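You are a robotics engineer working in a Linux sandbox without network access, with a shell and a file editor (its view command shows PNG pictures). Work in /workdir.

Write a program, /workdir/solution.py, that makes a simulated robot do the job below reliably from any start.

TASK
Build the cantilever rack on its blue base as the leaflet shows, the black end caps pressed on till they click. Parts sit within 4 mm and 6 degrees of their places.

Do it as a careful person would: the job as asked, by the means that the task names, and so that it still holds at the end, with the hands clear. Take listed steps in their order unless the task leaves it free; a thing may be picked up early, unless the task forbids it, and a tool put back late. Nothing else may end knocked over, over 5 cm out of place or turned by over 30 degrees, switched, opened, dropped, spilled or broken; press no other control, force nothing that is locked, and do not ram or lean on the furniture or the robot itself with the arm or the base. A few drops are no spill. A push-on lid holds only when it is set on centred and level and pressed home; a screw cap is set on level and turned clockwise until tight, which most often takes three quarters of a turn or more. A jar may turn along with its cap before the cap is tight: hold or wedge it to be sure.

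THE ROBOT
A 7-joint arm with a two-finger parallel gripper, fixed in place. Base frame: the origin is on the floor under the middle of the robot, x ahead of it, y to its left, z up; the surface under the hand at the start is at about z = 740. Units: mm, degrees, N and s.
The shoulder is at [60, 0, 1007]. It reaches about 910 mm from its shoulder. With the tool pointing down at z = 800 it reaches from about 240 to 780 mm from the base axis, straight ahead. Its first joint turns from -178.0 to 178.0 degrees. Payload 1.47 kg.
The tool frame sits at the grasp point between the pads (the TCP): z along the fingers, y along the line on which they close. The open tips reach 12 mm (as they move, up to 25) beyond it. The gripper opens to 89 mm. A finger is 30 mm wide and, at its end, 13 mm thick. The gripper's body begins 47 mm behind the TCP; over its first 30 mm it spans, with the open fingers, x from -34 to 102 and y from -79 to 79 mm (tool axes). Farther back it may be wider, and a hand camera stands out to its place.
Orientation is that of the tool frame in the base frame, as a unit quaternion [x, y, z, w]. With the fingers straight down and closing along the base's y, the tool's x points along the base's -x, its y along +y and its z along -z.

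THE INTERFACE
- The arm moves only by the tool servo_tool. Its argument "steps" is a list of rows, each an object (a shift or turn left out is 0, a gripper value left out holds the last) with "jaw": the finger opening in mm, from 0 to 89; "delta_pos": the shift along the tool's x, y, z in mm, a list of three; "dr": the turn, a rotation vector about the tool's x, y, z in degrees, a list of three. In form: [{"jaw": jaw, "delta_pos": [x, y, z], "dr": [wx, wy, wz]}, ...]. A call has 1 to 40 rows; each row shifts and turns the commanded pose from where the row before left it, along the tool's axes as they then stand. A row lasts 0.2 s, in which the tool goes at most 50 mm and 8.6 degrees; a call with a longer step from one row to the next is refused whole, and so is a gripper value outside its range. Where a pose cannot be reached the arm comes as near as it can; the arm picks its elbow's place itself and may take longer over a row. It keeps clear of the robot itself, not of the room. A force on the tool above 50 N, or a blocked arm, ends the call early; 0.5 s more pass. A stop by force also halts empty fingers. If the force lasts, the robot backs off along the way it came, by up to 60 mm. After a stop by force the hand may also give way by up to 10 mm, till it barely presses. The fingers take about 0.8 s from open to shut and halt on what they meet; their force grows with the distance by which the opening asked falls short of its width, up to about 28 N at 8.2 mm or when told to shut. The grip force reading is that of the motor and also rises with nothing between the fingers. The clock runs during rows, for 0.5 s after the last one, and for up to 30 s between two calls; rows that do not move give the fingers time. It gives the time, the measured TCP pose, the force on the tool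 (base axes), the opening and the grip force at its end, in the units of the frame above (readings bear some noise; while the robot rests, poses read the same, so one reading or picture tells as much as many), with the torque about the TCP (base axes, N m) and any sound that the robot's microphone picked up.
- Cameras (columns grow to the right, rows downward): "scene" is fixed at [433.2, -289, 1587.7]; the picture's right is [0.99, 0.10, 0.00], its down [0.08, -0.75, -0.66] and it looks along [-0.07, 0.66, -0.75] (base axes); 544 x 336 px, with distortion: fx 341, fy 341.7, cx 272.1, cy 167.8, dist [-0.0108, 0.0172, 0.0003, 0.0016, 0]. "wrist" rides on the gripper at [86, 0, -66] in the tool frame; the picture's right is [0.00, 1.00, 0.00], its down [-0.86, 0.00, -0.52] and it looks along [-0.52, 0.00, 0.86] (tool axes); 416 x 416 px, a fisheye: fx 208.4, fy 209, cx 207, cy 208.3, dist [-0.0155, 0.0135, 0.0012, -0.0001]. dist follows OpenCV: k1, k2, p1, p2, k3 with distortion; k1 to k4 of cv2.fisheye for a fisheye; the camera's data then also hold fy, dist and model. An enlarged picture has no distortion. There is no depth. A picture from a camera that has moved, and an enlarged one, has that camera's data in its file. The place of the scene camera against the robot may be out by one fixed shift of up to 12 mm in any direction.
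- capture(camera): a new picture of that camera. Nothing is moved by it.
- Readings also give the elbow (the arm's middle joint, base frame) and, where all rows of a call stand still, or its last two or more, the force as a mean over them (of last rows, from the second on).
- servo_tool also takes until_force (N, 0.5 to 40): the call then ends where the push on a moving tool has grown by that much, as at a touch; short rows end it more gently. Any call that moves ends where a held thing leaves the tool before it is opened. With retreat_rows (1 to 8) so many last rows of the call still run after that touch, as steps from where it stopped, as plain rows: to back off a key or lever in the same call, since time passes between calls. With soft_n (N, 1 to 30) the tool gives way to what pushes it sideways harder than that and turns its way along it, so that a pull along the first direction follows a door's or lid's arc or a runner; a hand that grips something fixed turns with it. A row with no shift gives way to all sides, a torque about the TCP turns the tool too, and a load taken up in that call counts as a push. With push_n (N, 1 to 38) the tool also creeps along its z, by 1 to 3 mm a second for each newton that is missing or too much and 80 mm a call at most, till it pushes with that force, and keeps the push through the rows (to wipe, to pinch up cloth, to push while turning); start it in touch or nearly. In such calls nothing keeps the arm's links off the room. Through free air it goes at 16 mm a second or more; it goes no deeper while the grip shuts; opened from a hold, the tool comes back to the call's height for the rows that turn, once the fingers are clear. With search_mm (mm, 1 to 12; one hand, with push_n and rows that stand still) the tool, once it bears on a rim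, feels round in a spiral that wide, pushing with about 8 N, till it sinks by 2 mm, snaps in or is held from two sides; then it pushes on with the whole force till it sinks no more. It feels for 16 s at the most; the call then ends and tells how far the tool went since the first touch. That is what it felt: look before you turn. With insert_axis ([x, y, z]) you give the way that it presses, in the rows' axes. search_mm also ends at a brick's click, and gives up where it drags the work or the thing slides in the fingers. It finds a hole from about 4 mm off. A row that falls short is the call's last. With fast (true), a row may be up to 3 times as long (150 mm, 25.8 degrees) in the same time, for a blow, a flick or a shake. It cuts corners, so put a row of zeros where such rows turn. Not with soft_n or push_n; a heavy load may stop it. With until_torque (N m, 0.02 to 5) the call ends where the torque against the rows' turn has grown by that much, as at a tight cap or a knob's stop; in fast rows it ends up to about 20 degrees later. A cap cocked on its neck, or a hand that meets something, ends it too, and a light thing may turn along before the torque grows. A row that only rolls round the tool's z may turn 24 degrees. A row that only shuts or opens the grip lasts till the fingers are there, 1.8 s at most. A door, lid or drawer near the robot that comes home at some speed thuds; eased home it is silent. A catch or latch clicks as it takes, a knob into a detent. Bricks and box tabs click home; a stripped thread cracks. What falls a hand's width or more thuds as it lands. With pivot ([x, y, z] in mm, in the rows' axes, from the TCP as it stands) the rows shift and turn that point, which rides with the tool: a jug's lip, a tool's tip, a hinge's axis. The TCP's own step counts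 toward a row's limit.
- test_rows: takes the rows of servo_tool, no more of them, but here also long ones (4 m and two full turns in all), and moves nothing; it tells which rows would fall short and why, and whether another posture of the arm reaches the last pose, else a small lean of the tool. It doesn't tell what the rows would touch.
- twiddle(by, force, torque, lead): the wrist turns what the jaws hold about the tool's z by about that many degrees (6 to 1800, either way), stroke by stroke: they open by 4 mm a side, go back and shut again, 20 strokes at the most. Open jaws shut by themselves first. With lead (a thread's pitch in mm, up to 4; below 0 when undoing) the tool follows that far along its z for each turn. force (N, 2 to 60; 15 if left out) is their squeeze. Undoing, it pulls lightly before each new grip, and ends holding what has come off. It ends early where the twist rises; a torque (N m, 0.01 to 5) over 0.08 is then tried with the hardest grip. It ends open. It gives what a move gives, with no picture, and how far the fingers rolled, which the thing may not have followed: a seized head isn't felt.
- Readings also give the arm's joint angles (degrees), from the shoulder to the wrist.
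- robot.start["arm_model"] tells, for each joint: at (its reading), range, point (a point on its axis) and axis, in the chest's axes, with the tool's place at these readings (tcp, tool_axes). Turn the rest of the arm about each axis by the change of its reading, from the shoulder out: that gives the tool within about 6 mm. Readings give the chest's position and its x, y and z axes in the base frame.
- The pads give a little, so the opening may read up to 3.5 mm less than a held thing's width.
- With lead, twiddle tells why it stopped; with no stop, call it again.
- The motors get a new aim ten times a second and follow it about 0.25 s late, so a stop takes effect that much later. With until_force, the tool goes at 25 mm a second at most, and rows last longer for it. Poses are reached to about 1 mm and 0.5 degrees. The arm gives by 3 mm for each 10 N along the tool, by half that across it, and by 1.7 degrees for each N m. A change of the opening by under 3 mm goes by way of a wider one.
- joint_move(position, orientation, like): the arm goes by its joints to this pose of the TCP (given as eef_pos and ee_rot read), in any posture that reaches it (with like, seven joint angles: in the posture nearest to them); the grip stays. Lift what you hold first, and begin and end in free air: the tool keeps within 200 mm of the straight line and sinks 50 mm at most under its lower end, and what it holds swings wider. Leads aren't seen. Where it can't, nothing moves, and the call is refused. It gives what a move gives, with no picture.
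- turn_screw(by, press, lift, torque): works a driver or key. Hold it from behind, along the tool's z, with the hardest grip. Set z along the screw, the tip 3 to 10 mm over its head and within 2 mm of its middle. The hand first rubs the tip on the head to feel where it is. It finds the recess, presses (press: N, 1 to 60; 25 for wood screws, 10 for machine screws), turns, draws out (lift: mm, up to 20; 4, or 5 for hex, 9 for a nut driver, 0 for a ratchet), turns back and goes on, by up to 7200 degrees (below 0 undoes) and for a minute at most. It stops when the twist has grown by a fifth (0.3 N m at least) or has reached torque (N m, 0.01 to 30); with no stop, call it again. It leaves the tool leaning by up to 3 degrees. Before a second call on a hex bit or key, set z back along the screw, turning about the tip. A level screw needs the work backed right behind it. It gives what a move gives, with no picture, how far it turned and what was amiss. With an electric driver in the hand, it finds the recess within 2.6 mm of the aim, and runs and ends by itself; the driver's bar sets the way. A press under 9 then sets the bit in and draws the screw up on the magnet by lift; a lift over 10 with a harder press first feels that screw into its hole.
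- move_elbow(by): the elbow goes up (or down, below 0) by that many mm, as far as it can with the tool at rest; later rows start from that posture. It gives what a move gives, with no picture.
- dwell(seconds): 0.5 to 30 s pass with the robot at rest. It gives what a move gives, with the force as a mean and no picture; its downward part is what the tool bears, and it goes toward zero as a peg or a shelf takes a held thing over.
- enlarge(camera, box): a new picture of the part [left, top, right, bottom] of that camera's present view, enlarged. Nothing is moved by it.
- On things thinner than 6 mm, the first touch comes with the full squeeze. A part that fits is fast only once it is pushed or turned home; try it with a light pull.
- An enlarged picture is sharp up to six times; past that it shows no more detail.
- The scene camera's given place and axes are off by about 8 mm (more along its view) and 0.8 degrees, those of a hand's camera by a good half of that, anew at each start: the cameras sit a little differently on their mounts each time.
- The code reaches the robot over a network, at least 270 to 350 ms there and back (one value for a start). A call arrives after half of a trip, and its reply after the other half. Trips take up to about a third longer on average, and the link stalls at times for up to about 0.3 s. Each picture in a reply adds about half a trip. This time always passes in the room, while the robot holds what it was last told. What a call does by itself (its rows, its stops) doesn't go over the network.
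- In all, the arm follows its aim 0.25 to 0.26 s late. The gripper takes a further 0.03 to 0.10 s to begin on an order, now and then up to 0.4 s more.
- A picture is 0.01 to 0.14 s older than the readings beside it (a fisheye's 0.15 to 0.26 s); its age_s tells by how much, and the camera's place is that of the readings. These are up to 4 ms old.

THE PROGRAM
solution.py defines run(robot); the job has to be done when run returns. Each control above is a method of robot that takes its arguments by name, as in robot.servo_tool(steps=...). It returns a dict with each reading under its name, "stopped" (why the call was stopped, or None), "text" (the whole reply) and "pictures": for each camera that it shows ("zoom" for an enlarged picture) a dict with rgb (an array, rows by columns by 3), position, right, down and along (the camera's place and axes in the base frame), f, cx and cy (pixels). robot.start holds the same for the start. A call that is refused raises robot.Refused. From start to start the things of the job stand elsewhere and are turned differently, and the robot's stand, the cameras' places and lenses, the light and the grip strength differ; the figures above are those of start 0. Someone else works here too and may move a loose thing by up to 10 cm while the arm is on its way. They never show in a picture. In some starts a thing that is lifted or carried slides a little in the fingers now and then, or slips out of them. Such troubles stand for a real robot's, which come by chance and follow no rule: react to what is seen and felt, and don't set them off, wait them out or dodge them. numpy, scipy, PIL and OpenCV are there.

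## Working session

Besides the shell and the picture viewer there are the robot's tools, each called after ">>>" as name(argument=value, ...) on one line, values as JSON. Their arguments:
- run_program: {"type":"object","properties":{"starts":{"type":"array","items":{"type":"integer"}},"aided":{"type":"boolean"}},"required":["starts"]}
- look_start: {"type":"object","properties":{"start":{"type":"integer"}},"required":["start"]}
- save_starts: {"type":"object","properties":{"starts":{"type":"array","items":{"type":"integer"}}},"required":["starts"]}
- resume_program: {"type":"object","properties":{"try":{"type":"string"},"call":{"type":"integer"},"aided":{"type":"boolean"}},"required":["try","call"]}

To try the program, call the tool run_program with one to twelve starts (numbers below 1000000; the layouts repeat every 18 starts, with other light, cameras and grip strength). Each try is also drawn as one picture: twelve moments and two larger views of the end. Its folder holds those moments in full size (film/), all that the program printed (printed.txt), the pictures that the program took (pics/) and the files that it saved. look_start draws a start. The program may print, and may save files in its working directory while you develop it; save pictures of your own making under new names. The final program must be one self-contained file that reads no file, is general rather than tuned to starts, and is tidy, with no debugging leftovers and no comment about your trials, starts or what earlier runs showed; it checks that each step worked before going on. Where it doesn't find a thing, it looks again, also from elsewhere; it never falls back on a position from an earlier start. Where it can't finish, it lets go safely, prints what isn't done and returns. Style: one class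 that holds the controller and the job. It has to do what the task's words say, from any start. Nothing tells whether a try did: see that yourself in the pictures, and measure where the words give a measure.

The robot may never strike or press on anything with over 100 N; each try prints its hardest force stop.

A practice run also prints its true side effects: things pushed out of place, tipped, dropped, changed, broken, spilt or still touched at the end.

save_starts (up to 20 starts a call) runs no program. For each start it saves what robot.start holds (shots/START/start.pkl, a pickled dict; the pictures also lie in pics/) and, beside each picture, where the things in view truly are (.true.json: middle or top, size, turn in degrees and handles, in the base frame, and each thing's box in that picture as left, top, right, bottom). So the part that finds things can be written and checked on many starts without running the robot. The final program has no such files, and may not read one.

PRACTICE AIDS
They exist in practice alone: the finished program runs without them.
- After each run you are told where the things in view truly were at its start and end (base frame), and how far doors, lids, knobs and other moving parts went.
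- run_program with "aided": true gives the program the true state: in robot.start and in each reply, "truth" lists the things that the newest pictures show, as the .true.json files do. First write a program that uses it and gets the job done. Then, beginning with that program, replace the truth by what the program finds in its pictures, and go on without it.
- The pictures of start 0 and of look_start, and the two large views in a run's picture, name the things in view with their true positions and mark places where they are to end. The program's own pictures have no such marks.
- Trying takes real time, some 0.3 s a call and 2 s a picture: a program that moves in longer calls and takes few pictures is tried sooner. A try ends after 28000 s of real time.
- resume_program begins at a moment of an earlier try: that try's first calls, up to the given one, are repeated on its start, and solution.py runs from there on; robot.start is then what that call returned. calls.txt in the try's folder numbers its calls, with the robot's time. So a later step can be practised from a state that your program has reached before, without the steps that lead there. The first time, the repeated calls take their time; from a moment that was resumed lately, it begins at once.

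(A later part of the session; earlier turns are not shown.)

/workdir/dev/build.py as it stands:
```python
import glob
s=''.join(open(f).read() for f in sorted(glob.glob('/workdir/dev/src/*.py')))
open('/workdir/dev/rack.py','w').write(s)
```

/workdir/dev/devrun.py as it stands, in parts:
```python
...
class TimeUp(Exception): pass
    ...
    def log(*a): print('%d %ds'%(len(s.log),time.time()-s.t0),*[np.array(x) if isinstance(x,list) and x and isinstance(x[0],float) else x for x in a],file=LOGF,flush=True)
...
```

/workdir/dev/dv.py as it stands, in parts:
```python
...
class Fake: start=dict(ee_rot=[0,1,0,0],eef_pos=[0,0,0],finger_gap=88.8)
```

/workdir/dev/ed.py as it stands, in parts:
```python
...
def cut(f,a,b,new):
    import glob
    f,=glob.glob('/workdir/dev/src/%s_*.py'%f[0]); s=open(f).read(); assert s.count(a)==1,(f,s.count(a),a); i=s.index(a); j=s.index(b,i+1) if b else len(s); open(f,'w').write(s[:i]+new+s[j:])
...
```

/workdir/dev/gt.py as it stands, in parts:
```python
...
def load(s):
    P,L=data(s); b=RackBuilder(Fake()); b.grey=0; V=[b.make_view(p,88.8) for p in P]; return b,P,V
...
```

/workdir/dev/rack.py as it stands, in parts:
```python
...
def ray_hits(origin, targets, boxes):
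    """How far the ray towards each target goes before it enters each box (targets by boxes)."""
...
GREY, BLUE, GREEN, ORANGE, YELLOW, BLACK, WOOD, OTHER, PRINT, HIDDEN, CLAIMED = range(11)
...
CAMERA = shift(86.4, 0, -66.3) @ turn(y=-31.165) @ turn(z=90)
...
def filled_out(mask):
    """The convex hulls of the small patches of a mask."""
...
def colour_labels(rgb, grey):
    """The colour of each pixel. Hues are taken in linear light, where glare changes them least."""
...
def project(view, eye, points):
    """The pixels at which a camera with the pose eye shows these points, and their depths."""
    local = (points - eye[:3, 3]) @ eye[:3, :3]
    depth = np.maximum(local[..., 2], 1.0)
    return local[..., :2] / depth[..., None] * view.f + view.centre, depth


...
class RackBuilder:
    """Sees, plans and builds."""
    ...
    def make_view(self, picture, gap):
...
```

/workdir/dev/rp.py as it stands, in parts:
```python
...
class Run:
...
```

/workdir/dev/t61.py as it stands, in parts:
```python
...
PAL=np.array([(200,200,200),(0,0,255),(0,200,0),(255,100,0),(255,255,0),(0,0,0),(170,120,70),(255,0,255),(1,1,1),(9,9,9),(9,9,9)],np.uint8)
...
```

View /tmp/m.png

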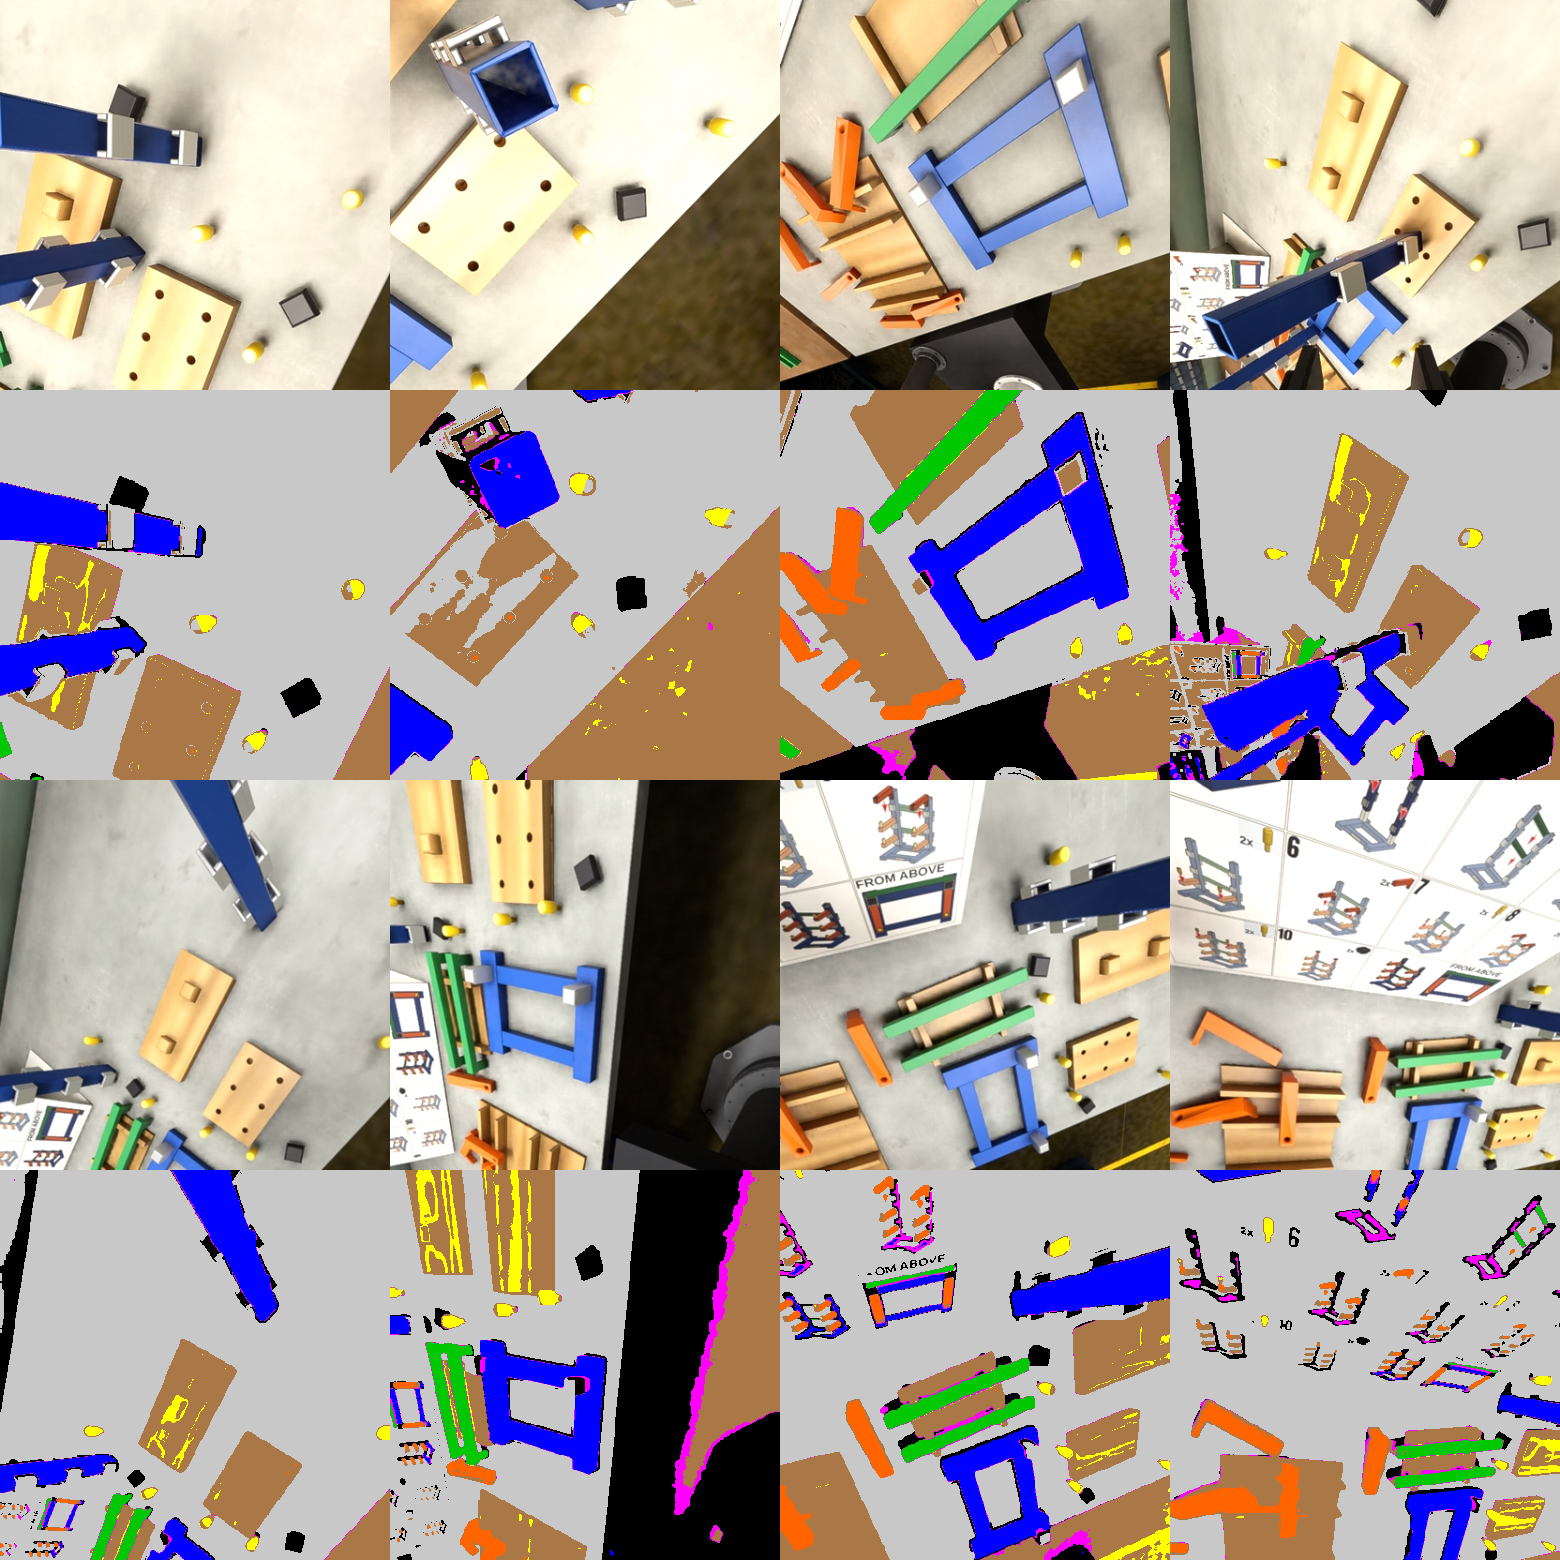

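```bash
cd /workdir/dev; wc -l src/*.py; grep -n "def colour_labels" -A75 src/d_vision.py
```

```text
   148 src/a_geometry.py
    87 src/b_shapes.py
   129 src/c_robot.py
   300 src/d_vision.py
   152 src/e_grasps.py
    37 src/f_class.py
   367 src/g_see.py
   275 src/h_move.py
   349 src/i_plan.py
   342 src/j_act.py
   351 src/k_job.py
  2537 total
21:def colour_labels(rgb, grey):
22-    """The colour of each pixel. Hues are taken in linear light, where glare changes them least."""
23-    smooth = cv2.GaussianBlur(rgb.astype(np.float32), (0, 0), 0.6)
24-    light = smooth / grey.astype(np.float32)
25-    hue = (cv2.cvtColor(light ** 2.2, cv2.COLOR_RGB2HSV)[..., 0] + 20) % 360 - 20
26-    value, chroma = light.max(2), np.ptp(light, axis=2)
27-    pure = chroma / (value + 1e-6)
28-    tinge = cv2.GaussianBlur(light[..., 2] - light[..., 1], (0, 0), 1.2)
29-    bluish = tinge > np.interp(value, (0.45, 0.75, 0.85), (0.008, 0.012, 0.024))
30-    label = np.full(hue.shape, OTHER, np.uint8)
31-    label[pure < 0.16] = GREY
32-    dark = ((value < 0.45) & (chroma < 0.07)) | ((value < 0.85) & (pure < 0.16) & bluish)
33-    label[dark | ((cv2.morphologyEx(np.uint8(dark), cv2.MORPH_CLOSE, np.ones((3, 3))) > 0) & (value < 0.7))] = BLACK
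34-    label[(hue > 222) & (hue < 250) & (pure > 0.24) & (chroma > 0.055)] = BLUE
35-    label[(hue > 90) & (hue < 150) & (pure > 0.22) & (chroma > 0.04)] = GREEN
36-    warm = (hue < 68) & (pure > 0.16) & (chroma > 0.1)
37-    label[warm] = WOOD
38-    washed = (smooth[..., 1] > 238) & (smooth[..., 2] > 150)
39-    label[washed & ((pure > 0.11) | (smooth[..., 1] - smooth[..., 2] > 0.5 * (grey[1] - grey[2]) + 22))] = WOOD
40-    yellow = warm & (hue > 45 - 18 * pure) & ((pure > 0.36) | (hue > 56)) & (value > 0.4) & ~washed
41-    label[yellow | (washed & filled_out(yellow & (pure > 0.45)))] = YELLOW
42-    label[warm & (pure > 0.3) & (hue < 4.5 + 12.5 * value)] = ORANGE
43-    glaring = hue < np.interp(smooth[..., 0], (150, 200, 230, 247), (0, 20.5, 24.5, 26.5))
44-    label[warm & (pure > 0.2) & (value > 0.9) & glaring] = ORANGE
45-    return label
46-
47-
48-def project(view, eye, points):
49-    """The pixels at which a camera with the pose eye shows these points, and their depths."""
50-    local = (points - eye[:3, 3]) @ eye[:3, :3]
51-    depth = np.maximum(local[..., 2], 1.0)
52-    return local[..., :2] / depth[..., None] * view.f + view.centre, depth
53-
54-
55-def labels_at(label, pixels):
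56-    index = np.rint(pixels).astype(int)
57-    x, y = index[..., 0], index[..., 1]
58-    inside = (x >= 0) & (y >= 0) & (x < label.shape[1]) & (y < label.shape[0])
59-    return np.where(inside, label.ravel()[np.where(inside, y * label.shape[1] + x, 0)], HIDDEN)
60-
61-
62-def spread_over(view, eye, image, corner, pitch, size):
63-    """What a picture shows at each point of a grid (x, y, z); zero where the point is out of sight."""
64-    lens = np.array([[view.f, 0, view.centre[0]], [0, view.f, view.centre[1]], [0, 0, 1]])
65-    grid = lens @ (inverse(eye) @ frame(np.diag(pitch), corner))[:3]
66-    flat = grid[2, 0] * np.arange(size[0])[:, None] + grid[2, 1] * np.arange(size[1])
67-    layers = np.zeros((size[2], size[0], size[1], *image.shape[2:]), np.float32)
68-    for k, layer in enumerate(layers):
69-        plane = np.c_[grid[:, 1], grid[:, 0], grid[:, 3] + k * grid[:, 2]]
70-        cv2.warpPerspective(image, plane, (size[1], size[0]), layer, cv2.INTER_LINEAR | cv2.WARP_INVERSE_MAP)
71-        if flat.min() + plane[2, 2] < 20:
72-            layer[flat + plane[2, 2] < 20] = 0
73-    return np.moveaxis(layers, 0, 2)
74-
75-
76-def outline_mask(view, eye, boxes, grow):
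77-    """The pixels that these boxes cover when they are grown by so many mm."""
78-    mask = np.zeros(view.label.shape, np.uint8)
79-    pixels, depth = project(view, eye, moved(boxes, RIMS * (1 + grow / halves(boxes))[:, None]))
80-    for points, ahead in zip(np.rint(pixels).astype(np.int32), depth > 5):
81-        if ahead.any():
82-            cv2.fillConvexPoly(mask, cv2.convexHull(points[ahead]), 1)
83-    return mask > 0
84-
85-
86-def votes_for(colour):
87-    """How strongly a pixel with each label speaks for or against a thing of this colour."""
88-    votes = np.full(CLAIMED + 1, -0.15)
89-    votes[[GREY, OTHER, PRINT, WOOD, BLACK, HIDDEN, CLAIMED]] = -1, -0.7, -1, -0.5, -0.4, 0, 0
90-    votes[colour] = 0.3 if colour == GREY else 1
91-    if colour == GREY:
92-        votes[[BLUE, BLACK, OTHER, WOOD]] = -1, 0, 0, -0.2
93-    return votes
94-
95-
96-VOTES = np.array([votes_for(colour) for colour in range(PRINT + 1)])
```

```bash
cd /workdir/dev; cat t62.py; cat t61.py; cat ed.py; ls -t /workdir | head -20
```

```text
# stock-taking from the first survey's pictures
from rp import *
import re
def one(name):
    r=Run(name); c=int(next(l for l in open(r.dir+'/log.txt') if ' mount ' in l).split()[0])
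    f=sorted(glob.glob(r.dir+'/snap/*.pkl'))[0]; b=r.at(int(f[-8:-4])); b.greys=[]; old=b.things
    b.things=[t for t in old if t.kind in('leaflet','base')]; V=[b.make_view(p,p['gap']) for p in r.P if p['call']<=c][3:]
    t0=time.time(); un=b.update(V); T=r.L[0]['truth'] if r.L[0].get('truth') else r.truth(5)
    T=[x for l in r.L[:c] for x in (l.get('truth') or [])]; tf=truthfn(lambda:T); sh=[];err=[]
    for t in b.things:
        if t.kind=='pin' or t.kind in HOLDERS:
            S=b.sights(V,t.kind,t.pose,t); a=b.appraise(t.kind,t.pose,S,b.unclaimed(V,SHAPES[t.kind].colours[0],t),(2,),t); ar,ri,ga=b.coverage(t.kind,t.pose,S).T
            sh.append((t.kind,a.share,ga.sum()/ar.sum()))
        if t.kind=='pin': err.append(min(np.linalg.norm(t.pose[:3,3]-x['centre']) for x in T if x['name'].endswith('pin')))
    m=lambda k:np.round(np.min([s[1:] for s in sh if s[0].endswith(k)] or [[0,0]],0),2)
    print(name,'grey',np.percentile(np.array(b.greys)[:,0],[50,90]).round(),'missing',b.missing(),b.shortfall(),[h for h in HOLDERS if not b.all_of(h)],'pin',m('pin'),'err %.1f'%max(err+[0]),'holder',m('holder'),flush=True)
if __name__=='__main__':
    from multiprocessing import Pool
    with Pool(2) as p: p.map(one,sys.argv[1:],1)
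from rp import *
import sys
PAL=np.array([(200,200,200),(0,0,255),(0,200,0),(255,100,0),(255,255,0),(0,0,0),(170,120,70),(255,0,255),(1,1,1),(9,9,9),(9,9,9)],np.uint8)
def sheet(items,fn='/tmp/m.png',size=390):
    rows=[]
    for name,calls in items:
        r=Run(name); b=RackBuilder(Fake()); V={}
        for p in r.P:
            if p['call']<=max(calls)+3: V[p['call']]=(b.make_view(p,p['gap']),p,b.greys[-1])
        top=[];bot=[]
        for c in calls:
            v,p,g=V[min(V,key=lambda k:abs(k-c))]; print(name,p['call'],g)
            top.append(cv2.resize(p['rgb'],(size,size))); bot.append(cv2.resize(PAL[v.label],(size,size),interpolation=0))
        rows+=[np.hstack(top),np.hstack(bot)]
    cv2.imwrite(fn,np.vstack(rows)[...,::-1])
if __name__=='__main__': sheet([(a.split(':')[0],list(map(int,a.split(':')[1].split(',')))) for a in sys.argv[1:]])
def sub(f,a,b):
    import glob
    f,=glob.glob('/workdir/dev/src/%s_*.py'%f[0]); s=open(f).read(); assert s.count(a)==1,(f,s.count(a),a); open(f,'w').write(s.replace(a,b))
def cut(f,a,b,new):
    import glob
    f,=glob.glob('/workdir/dev/src/%s_*.py'%f[0]); s=open(f).read(); assert s.count(a)==1,(f,s.count(a),a); i=s.index(a); j=s.index(b,i+1) if b else len(s); open(f,'w').write(s[:i]+new+s[j:])
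import atexit; atexit.register(lambda:exec(open('/workdir/dev/build.py').read(),{}))
dev
runs
solution.py
shots
pics
start0
```

```bash
cd /workdir/dev; sed -n 1,20p src/d_vision.py; grep -n "def make_view" -A40 src/g_see.py; ls /workdir/runs | tail -30; ls -la . | head -80
```

```text
# ---------------------------------------------------------------- pictures

def table_colour(rgb, guess, tolerance):
    """The colour of the grey table in this picture: that of the pixels with nearly the tint of the guess."""
    pixels = cv2.blur(rgb, (3, 3))[::3, ::3].reshape(-1, 3)
    light = pixels / guess
    alike = (np.ptp(light, axis=1) < tolerance * light.mean(1)) & (light.mean(1) > 0.6)
    return np.median(pixels[alike], axis=0) if alike.mean() > 0.06 else guess


def filled_out(mask):
    """The convex hulls of the small patches of a mask."""
    hulls = np.zeros(mask.shape, np.uint8)
    for contour in cv2.findContours(np.uint8(mask), cv2.RETR_EXTERNAL, cv2.CHAIN_APPROX_SIMPLE)[0]:
        if 6 < len(contour) and max(cv2.boundingRect(contour)[2:]) < len(mask) / 4:
            cv2.fillConvexPoly(hulls, cv2.convexHull(contour), 1)
    return cv2.dilate(hulls, np.ones((3, 3))) > 0


17:    def make_view(self, picture, gap):
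18-        axes = np.array([picture['right'], picture['down'], picture['along']]).T
19-        tool = frame(Rotation.from_matrix(axes).as_matrix(), picture['position']) @ inverse(CAMERA)
20-        rgb = picture['rgb']
21-        if not self.greys:
22-            self.greys.append(table_colour(rgb[:len(rgb) * 3 // 5], np.array([150, 147, 137]), 0.2))
23-        grey = table_colour(rgb, np.median(self.greys, axis=0), 0.07) if picture['f'] > 130 else self.greys[0]
24-        self.greys.append(grey)
25-        return Record(
26-            tool=tool, f=picture['f'], centre=np.array([picture['cx'], picture['cy']]),
27-            tone=((rgb / grey) ** 1.6).astype(np.float32), label=colour_labels(rgb, grey),
28-            hand=tool @ np.concatenate([fingers(gap), HAND[[0, 2]]]))
29-
30-    def best_views(self, views, points, count):
31-        """The views that show the most of these points, and the most sharply."""
32-        merits = []
33-        for view in views:
34-            eye = view.tool @ self.mount
35-            pixels, depth = project(view, eye, points)
36-            shown = (labels_at(view.label, pixels) != HIDDEN) & np.isinf(ray_hits(eye[:3, 3], points, view.hand)).all(1)
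37-            merits.append(shown.mean() * np.sqrt(view.f / depth.mean()))
38-        return [views[k] for k in np.argsort(merits)[::-1][:count] if merits[k] > 0]
39-
40-    def sights(self, views, kind, pose, *without, count=6):
41-        """The best views of a thing, each with its camera's pose and the other boxes that lie in line with it."""
42-        boxes, colours = self.scenery(*without)
43-        result = []
44-        for view in self.best_views(views, moved(pose, SHAPES[kind].inside[:12]), count):
45-            eye = view.tool @ self.mount
46-            every = np.concatenate([boxes, view.hand])
47-            line = eye[:3, 3] + np.linspace(0.1, 1.2, 12)[:, None] * (pose[:3, 3] - eye[:3, 3])
48-            near = box_distance(line, every).min(0) < SHAPES[kind].reach + 45
49-            result.append((view, eye, every[near], np.r_[colours, [BLACK] * len(view.hand)][near]))
50-        return result
51-
52-    @staticmethod
53-    def edge_evidence(kind, pose, sights, reach):
54-        """Rows for the thing's pose and the camera's mount, offsets, weights, scales, and the share that fits."""
55-        local = inverse(pose)
56-        table, fitting, total = [np.zeros((0, 15))], 0, 0
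57-        for view, eye, boxes, colours in sights:
027_start189
027_start190
027_start191
027_start193
028_start195
028_start196
028_start197
028_start200
028_start201
028_start202
028_start205
028_start206
028_start207
028_start209
028_start211
028_start222
030_start205
031_start205
037_start301
037_start310
037_start311
037_start312
037_start314
037_start315
037_start316
037_start317
037_start318
037_start320
037_start322
037_start551
total 744
drwxr-xr-x 8 agent agent   4096 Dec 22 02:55 .
drwxr-xr-x 7 agent agent   4096 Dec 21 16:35 ..
drwxr-xr-x 2 agent agent   4096 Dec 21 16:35 __pycache__
-rw-r--r-- 1 agent agent    487 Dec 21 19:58 a.py
-rw-r--r-- 1 agent agent   5648 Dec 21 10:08 base.py
-rw-r--r-- 1 agent agent    132 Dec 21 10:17 build.py
-rw-r--r-- 1 agent agent    511 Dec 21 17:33 cl.py
-rw-r--r-- 1 agent agent    872 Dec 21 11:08 dbg.py
-rw-r--r-- 1 agent agent   2601 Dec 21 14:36 devrun.py
-rw-r--r-- 1 agent agent   1168 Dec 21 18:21 drops.py
-rw-r--r-- 1 agent agent   1861 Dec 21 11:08 dv.py
-rw-r--r-- 1 agent agent    487 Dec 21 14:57 ed.py
drwxr-xr-x 2 agent agent   4096 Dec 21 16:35 gt
-rw-r--r-- 1 agent agent   2234 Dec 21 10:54 gt.py
drwxr-xr-x 2 agent agent   4096 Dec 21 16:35 gt_old
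-rw-r--r-- 1 agent agent    715 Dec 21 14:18 hand_data.py
-rw-r--r-- 1 agent agent    905 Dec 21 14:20 hcases.py
-rw-r--r-- 1 agent agent   5473 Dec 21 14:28 hmatch.py
-rw-r--r-- 1 agent agent    704 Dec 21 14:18 hshow.py
-rw-r--r-- 1 agent agent   1136 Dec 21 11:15 lay.py
-rwxr-xr-x 1 agent agent    205 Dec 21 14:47 lg.sh
-rwxr-xr-x 1 agent agent    186 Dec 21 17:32 lr.sh
-rw-r--r-- 1 agent agent   5401 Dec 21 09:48 meas.py
-rw-r--r-- 1 agent agent   2132 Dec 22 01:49 mkfinal.py
-rw-r--r-- 1 agent agent    926 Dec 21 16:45 mksol.py
-rw-r--r-- 1 agent agent    559 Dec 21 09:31 mont.py
-rw-r--r-- 1 agent agent    976 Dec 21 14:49 moves.py
-rw-r--r-- 1 agent agent   1460 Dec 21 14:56 ortho.py
-rw-r--r-- 1 agent agent    926 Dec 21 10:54 plot.py
-rw-r--r-- 1 agent agent 141946 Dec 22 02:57 rack.py
-rw-r--r-- 1 agent agent   2314 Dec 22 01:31 rp.py
-rw-r--r-- 1 agent agent   2056 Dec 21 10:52 samp.py
-rw-r--r-- 1 agent agent    655 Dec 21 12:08 show.py
-rw-r--r-- 1 agent agent    481 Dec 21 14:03 slips.py
-rw-r--r-- 1 agent agent    286 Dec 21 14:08 sol_build.py
-rw-r--r-- 1 agent agent    279 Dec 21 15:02 sol_full.py
-rw-r--r-- 1 agent agent 142165 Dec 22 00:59 solution_028.py
-rw-r--r-- 1 agent agent   1755 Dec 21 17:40 spy.py
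drwxr-xr-x 2 agent agent   4096 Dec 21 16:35 src
drwxr-xr-x 2 agent agent   4096 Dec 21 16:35 src_ctx4
drwxr-xr-x 2 agent agent   4096 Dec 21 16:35 src_ctx6
-rw-r--r-- 1 agent agent   1690 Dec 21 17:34 st.py
-rw-r--r-- 1 agent agent    754 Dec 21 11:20 t1.py
-rw-r--r-- 1 agent agent    802 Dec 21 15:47 t10.py
-rw-r--r-- 1 agent agent    734 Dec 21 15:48 t11.py
-rw-r--r-- 1 agent agent    739 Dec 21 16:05 t12.py
-rw-r--r-- 1 agent agent   1169 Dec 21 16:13 t13.py
-rw-r--r-- 1 agent agent   1142 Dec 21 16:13 t14.py
-rw-r--r-- 1 agent agent   1162 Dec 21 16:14 t15.py
-rw-r--r-- 1 agent agent    571 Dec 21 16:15 t16.py
-rw-r--r-- 1 agent agent    510 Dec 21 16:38 t17.py
-rw-r--r-- 1 agent agent    470 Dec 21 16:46 t18.py
-rw-r--r-- 1 agent agent    574 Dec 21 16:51 t19.py
-rw-r--r-- 1 agent agent   1778 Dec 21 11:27 t2.py
-rw-r--r-- 1 agent agent    431 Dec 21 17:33 t20.py
-rw-r--r-- 1 agent agent   1150 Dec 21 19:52 t21.py
-rw-r--r-- 1 agent agent   1608 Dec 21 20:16 t22.py
-rw-r--r-- 1 agent agent    735 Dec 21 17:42 t23.py
-rw-r--r-- 1 agent agent   1217 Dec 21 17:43 t24.py
-rw-r--r-- 1 agent agent    932 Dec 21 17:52 t25.py
-rw-r--r-- 1 agent agent    636 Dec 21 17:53 t26.py
-rw-r--r-- 1 agent agent   1057 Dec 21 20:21 t27.py
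-rw-r--r-- 1 agent agent    361 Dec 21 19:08 t28.py
-rw-r--r-- 1 agent agent    824 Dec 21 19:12 t29.py
-rw-r--r-- 1 agent agent    824 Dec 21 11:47 t3.py
-rw-r--r-- 1 agent agent   2242 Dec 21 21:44 t30.py
-rw-r--r-- 1 agent agent    805 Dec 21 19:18 t31.py
-rw-r--r-- 1 agent agent   1035 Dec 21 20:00 t32.py
-rw-r--r-- 1 agent agent    236 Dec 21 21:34 t33.py
-rw-r--r-- 1 agent agent    638 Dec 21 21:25 t34.py
-rw-r--r-- 1 agent agent    716 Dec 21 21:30 t35.py
-rw-r--r-- 1 agent agent   2627 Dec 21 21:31 t36.py
-rw-r--r-- 1 agent agent    512 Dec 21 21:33 t37.py
-rw-r--r-- 1 agent agent    463 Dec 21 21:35 t38.py
-rw-r--r-- 1 agent agent    789 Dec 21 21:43 t39.py
-rw-r--r-- 1 agent agent   1007 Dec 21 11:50 t4.py
-rw-r--r-- 1 agent agent    776 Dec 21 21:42 t40.py
-rw-r--r-- 1 agent agent    480 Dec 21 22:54 t41.py
-rw-r--r-- 1 agent agent   2042 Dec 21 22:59 t42.py
```

```bash
cd /workdir/dev; export OMP_NUM_THREADS=1 OPENBLAS_NUM_THREADS=1; grep -n "def colour_labels" -A28 solution_028.py; grep -n "def colour_labels" -A28 ../solution.py; grep -m3 -n " mount " /workdir/runs/037_start301/log.txt;  grep -m3 -n " mount " /workdir/runs/023_start167/log.txt; python3 - <<'E'
from rp import *
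for n in ['037_start301','023_start167','028_start207']:
    r=Run(n); print(n,[(p['call'],round(p['f'])) for p in r.P[:30]])
E
```

```text
375:def colour_labels(rgb, grey):
376-    """The colour of each pixel. Hues are taken in linear light, where glare changes them least."""
377-    smooth = cv2.GaussianBlur(rgb.astype(np.float32), (0, 0), 0.6)
378-    light = smooth / grey.astype(np.float32)
379-    hue = (cv2.cvtColor(light ** 2.2, cv2.COLOR_RGB2HSV)[..., 0] + 20) % 360 - 20
380-    value, chroma = light.max(2), np.ptp(light, axis=2)
381-    pure = chroma / (value + 1e-6)
382-    bluish = cv2.GaussianBlur(light[..., 2] - light[..., 1], (0, 0), 1.2) > np.interp(value, (0.45, 0.75, 0.85), (0.008, 0.012, 0.024))
383-    label = np.full(hue.shape, OTHER, np.uint8)
384-    label[pure < 0.16] = GREY
385-    dark = ((value < 0.45) & (chroma < 0.07)) | ((value < 0.85) & (pure < 0.16) & bluish)
386-    label[dark | ((cv2.morphologyEx(np.uint8(dark), cv2.MORPH_CLOSE, np.ones((3, 3))) > 0) & (value < 0.7))] = BLACK
387-    label[(hue > 222) & (hue < 250) & (pure > 0.24) & (chroma > 0.055)] = BLUE
388-    label[(hue > 90) & (hue < 150) & (pure > 0.22) & (chroma > 0.04)] = GREEN
389-    warm = (hue < 68) & (pure > 0.16) & (chroma > 0.1)
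390-    label[warm] = WOOD
391-    label[warm & (hue > 45 - 18 * pure) & ((pure > 0.36) | (hue > 56)) & (value > 0.4)] = YELLOW
392-    label[warm & (pure > 0.3) & (hue < 4.5 + 12.5 * value)] = ORANGE
393-    label[warm & (pure > 0.2) & (value > 0.9) & (hue < np.interp(smooth[..., 0], (150, 200, 230, 247), (0, 20.5, 24.5, 26.5)))] = ORANGE
394-    return label
395-
396-
397-def project(view, eye, points):
398-    """The pixels at which a camera with the pose eye shows these points, and their depths."""
399-    local = (points - eye[:3, 3]) @ eye[:3, :3]
400-    depth = np.maximum(local[..., 2], 1.0)
401-    return local[..., :2] / depth[..., None] * view.f + view.centre, depth
402-
403-
376:def colour_labels(rgb, grey):
377-    """The colour of each pixel. Hues are taken in linear light, where glare changes them least."""
378-    smooth = cv2.GaussianBlur(rgb.astype(np.float32), (0, 0), 0.6)
379-    light = smooth / grey.astype(np.float32)
380-    hue = (cv2.cvtColor(light ** 2.2, cv2.COLOR_RGB2HSV)[..., 0] + 20) % 360 - 20
381-    value, chroma = light.max(2), np.ptp(light, axis=2)
382-    pure = chroma / (value + 1e-6)
383-    tinge = cv2.GaussianBlur(light[..., 2] - light[..., 1], (0, 0), 1.2)
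384-    bluish = tinge > np.interp(value, (0.45, 0.75, 0.85), (0.008, 0.012, 0.024))
385-    label = np.full(hue.shape, OTHER, np.uint8)
386-    label[pure < 0.16] = GREY
387-    dark = ((value < 0.45) & (chroma < 0.07)) | ((value < 0.85) & (pure < 0.16) & bluish)
388-    label[dark | ((cv2.morphologyEx(np.uint8(dark), cv2.MORPH_CLOSE, np.ones((3, 3))) > 0) & (value < 0.7))] = BLACK
389-    label[(hue > 222) & (hue < 250) & (pure > 0.24) & (chroma > 0.055)] = BLUE
390-    label[(hue > 90) & (hue < 150) & (pure > 0.22) & (chroma > 0.04)] = GREEN
391-    warm = (hue < 68) & (pure > 0.16) & (chroma > 0.1)
392-    label[warm] = WOOD
393-    label[warm & (hue > 45 - 18 * pure) & ((pure > 0.36) | (hue > 56)) & (value > 0.4)] = YELLOW
394-    label[warm & (pure > 0.3) & (hue < 4.5 + 12.5 * value)] = ORANGE
395-    glaring = hue < np.interp(smooth[..., 0], (150, 200, 230, 247), (0, 20.5, 24.5, 26.5))
396-    label[warm & (pure > 0.2) & (value > 0.9) & glaring] = ORANGE
397-    return label
398-
399-
400-def project(view, eye, points):
401-    """The pixels at which a camera with the pose eye shows these points, and their depths."""
402-    local = (points - eye[:3, 3]) @ eye[:3, :3]
403-    depth = np.maximum(local[..., 2], 1.0)
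404-    return local[..., :2] / depth[..., None] * view.f + view.centre, depth
1:115 178s mount [ 1.3 -4.8 -4.2  0.   0.1  0.1] T[-0.7  0.5  0.5] tilt 0/0
1:108 88s mount [-4.6 -0.3  0.6  0.2  0.1 -0.2] T[0.9 1.1 0.4] tilt 0/0
037_start301 [(4, 97), (7, 97), (10, 97), (13, 293), (16, 295), (19, 355), (22, 359), (25, 293), (28, 354), (31, 293), (34, 293), (37, 355), (40, 355), (43, 355), (46, 356), (49, 293), (52, 293), (55, 358), (58, 293), (61, 293), (64, 354), (67, 355), (70, 356), (73, 293), (76, 295), (79, 356), (82, 293), (85, 295), (88, 356), (91, 357)]
023_start167 [(4, 97), (7, 97), (10, 97), (13, 293), (16, 357), (19, 355), (22, 295), (25, 293), (28, 354), (31, 293), (34, 293), (37, 359), (40, 296), (43, 296), (46, 357), (49, 358), (52, 356), (55, 356), (58, 293), (61, 295), (64, 356), (67, 294), (70, 356), (74, 296), (77, 293), (80, 356), (83, 357), (86, 294), (89, 355), (92, 296)]
028_start207 [(4, 97), (7, 97), (10, 97), (13, 295), (16, 292), (19, 355), (22, 292), (25, 293), (28, 354), (31, 293), (34, 295), (37, 355), (40, 354), (43, 356), (47, 357), (50, 295), (53, 293), (56, 355), (59, 355), (62, 355), (65, 355), (68, 293), (71, 292), (74, 356), (77, 294), (80, 296), (83, 292), (86, 293), (89, 292), (92, 356)]
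```

```bash
cd /workdir/dev; export OMP_NUM_THREADS=1 OPENBLAS_NUM_THREADS=1; cat > t63.py <<'E'
from rp import *
import sys,pickle,os
from t61 import PAL
def crops(name,count=4):
    fn='/tmp/crop_%s.pkl'%name
    if os.path.exists(fn): return pickle.load(open(fn,'rb'))
    r=Run(name); c=int(next(l for l in open(r.dir+'/log.txt') if ' mount ' in l).split()[0])
    T=[x for l in r.L[:c] for x in (l.get('truth') or [])]
    P=np.array([x['centre'] for x in T if x['name'].endswith('pin')]); mid=np.median(P,0)
    b=RackBuilder(Fake()); out=[]
    for p in r.P:
        if p['call']>c: break
        v=b.make_view(p,p['gap'])
        px,d=project(v,v.tool@CAMERA,mid[None]); h,w=v.label.shape
        if p['f']>130 and 40<px[0,0]<w-40 and 40<px[0,1]<h-40 and d[0]>5 and np.isinf(ray_hits((v.tool@CAMERA)[:3,3],mid[None],v.hand)).all(): out.append((d[0]/v.f,p['rgb'],b.greys[-1],px[0]))
    out=sorted(out,key=lambda x:x[0])[:count]; pickle.dump(out,open(fn,'wb')); return out
if __name__=='__main__':
    rows=[]
    for n in sys.argv[1:]:
        row=[]
        for s,rgb,g,px in crops(n)[:3]:
            lab=PAL[colour_labels(rgb,g)]; R=int(60/s)
            for im in (rgb,lab):
                M=np.array([[130/R,0,130-px[0]*130/R],[0,130/R,130-px[1]*130/R]])
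                row.append(cv2.warpAffine(im,M,(260,260),flags=cv2.INTER_NEAREST))
            print(n,g,round(s,2))
        while len(row)<6: row.append(np.zeros((260,260,3),np.uint8))
        rows.append(np.hstack(row))
    cv2.imwrite('/tmp/m.png',np.vstack(rows)[...,::-1])
E
python3 t63.py 037_start301 023_start167 028_start207 037_start551
```

```text
037_start301 [227. 218. 199.] 1.17
037_start301 [215. 207. 190.] 1.24
037_start301 [230. 220. 201.] 1.35
023_start167 [213. 212. 201.] 1.05
023_start167 [204. 202. 191.] 1.14
023_start167 [222. 220. 210.] 1.19
028_start207 [222. 223. 202.] 1.02
028_start207 [201. 201. 180.] 1.14
028_start207 [213. 215. 193.] 1.19
037_start551 [213. 204. 177.] 1.04
037_start551 [223. 213. 184.] 1.13
037_start551 [206. 196. 169.] 1.24
```

View /tmp/m.png

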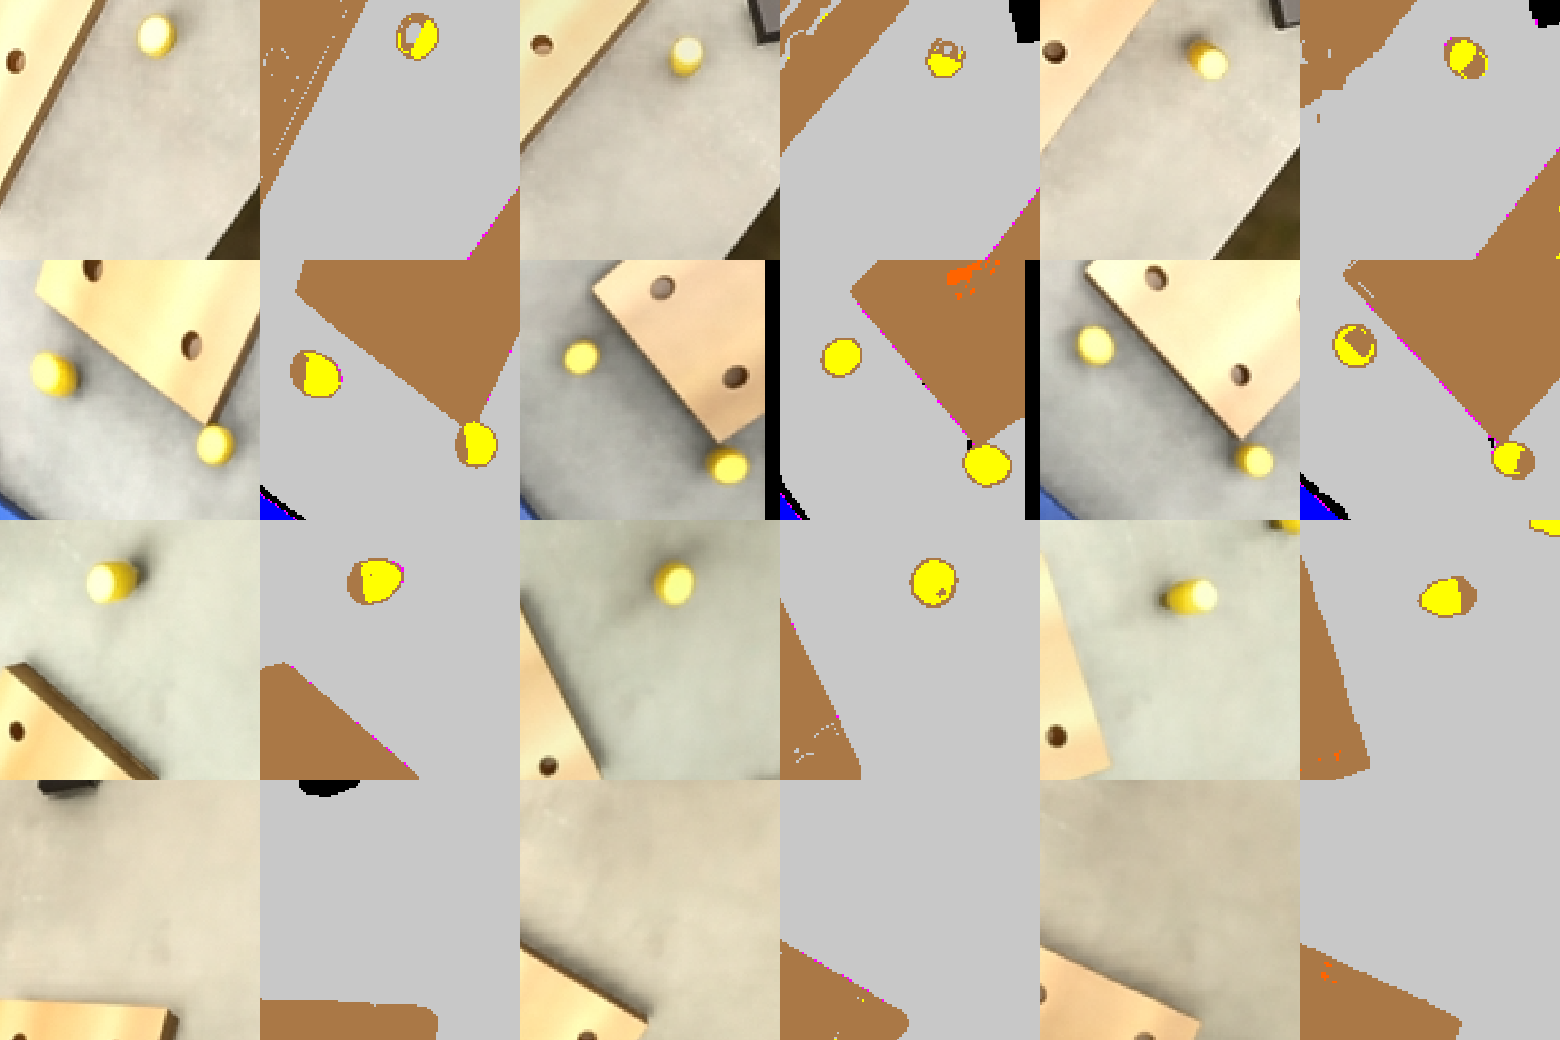

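```bash
cd /workdir/dev; export OMP_NUM_THREADS=1 OPENBLAS_NUM_THREADS=1; cat > /tmp/e.py <<'E'
from ed import *
cut('d','def filled_out(mask):','def colour_labels','''def pale_tops(washed, yellow):
    """The washed-out pixels that belong to yellow things: they lie in a small patch together with strong yellow."""
    tops = np.zeros(washed.shape, np.uint8)
    for mask in (yellow, cv2.morphologyEx(np.uint8(yellow | washed), cv2.MORPH_CLOSE, np.ones((3, 3)))):
        for contour in cv2.findContours(np.uint8(mask), cv2.RETR_EXTERNAL, cv2.CHAIN_APPROX_SIMPLE)[0]:
            x, y, width, height = cv2.boundingRect(contour)
            if max(width, height) < len(mask) / 4 and yellow[y:y + height, x:x + width].sum() > 5 + width * height / 20:
                cv2.fillConvexPoly(tops, cv2.convexHull(contour), 1)
    return washed & (cv2.dilate(tops, np.ones((3, 3))) > 0)


''')
cut('d','    washed = (smooth[..., 1] > 238)','    label[warm & (pure > 0.3)','''    creamy = smooth[..., 1] - smooth[..., 2] - 0.5 * (grey[1] - grey[2])
    washed = (smooth[..., 1] > 238) & (smooth[..., 2] > 150) & ((creamy > 22) | ((pure > 0.11) & (hue < 120)))
    label[washed] = WOOD
    yellow = warm & (hue > 45 - 18 * pure) & ((pure > 0.36) | (hue > 56)) & (value > 0.4) & ~washed
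    label[yellow | pale_tops(washed | (smooth.min(2) > 240), yellow & (pure > 0.4))] = YELLOW
''')
E
PYTHONPATH=. python3 /tmp/e.py; python3 t63.py 037_start301 023_start167 028_start207 026_start183 >/dev/null; time python3 t62.py 037_start301 023_start167 037_start551 026_start183 028_start207 028_start200 037_start312 037_start316
```

```text
023_start167 grey [214. 236.] missing [] 0 [] pin [0.86 0.8 ] err 1.9 holder [0.82 0.84]
037_start301 grey [216. 231.] missing [] 0 [] pin [0.85 0.69] err 1.2 holder [0.84 0.88]
037_start551 grey [216. 228.] missing [] 0 [] pin [0.79 0.75] err 0.7 holder [0.78 0.82]
026_start183 grey [215. 227.] missing [] 0 [] pin [0.83 0.78] err 1.4 holder [0.81 0.93]
028_start207 grey [202. 219.] missing [] 0 [] pin [0.74 0.59] err 1.4 holder [0.79 0.89]
028_start200 grey [136. 148.] missing [] 0 [] pin [0.63 0.8 ] err 1.7 holder [0.78 0.94]
037_start312 grey [170. 179.] missing [] 0 [] pin [0.46 0.59] err 14.5 holder [0.7  0.92]
037_start316 grey [170. 175.] missing [] 0 [] pin [0.72 0.86] err 1.3 holder [0.76 0.93]
real	1m33.906s
user	2m56.007s
sys	0m1.246s
```

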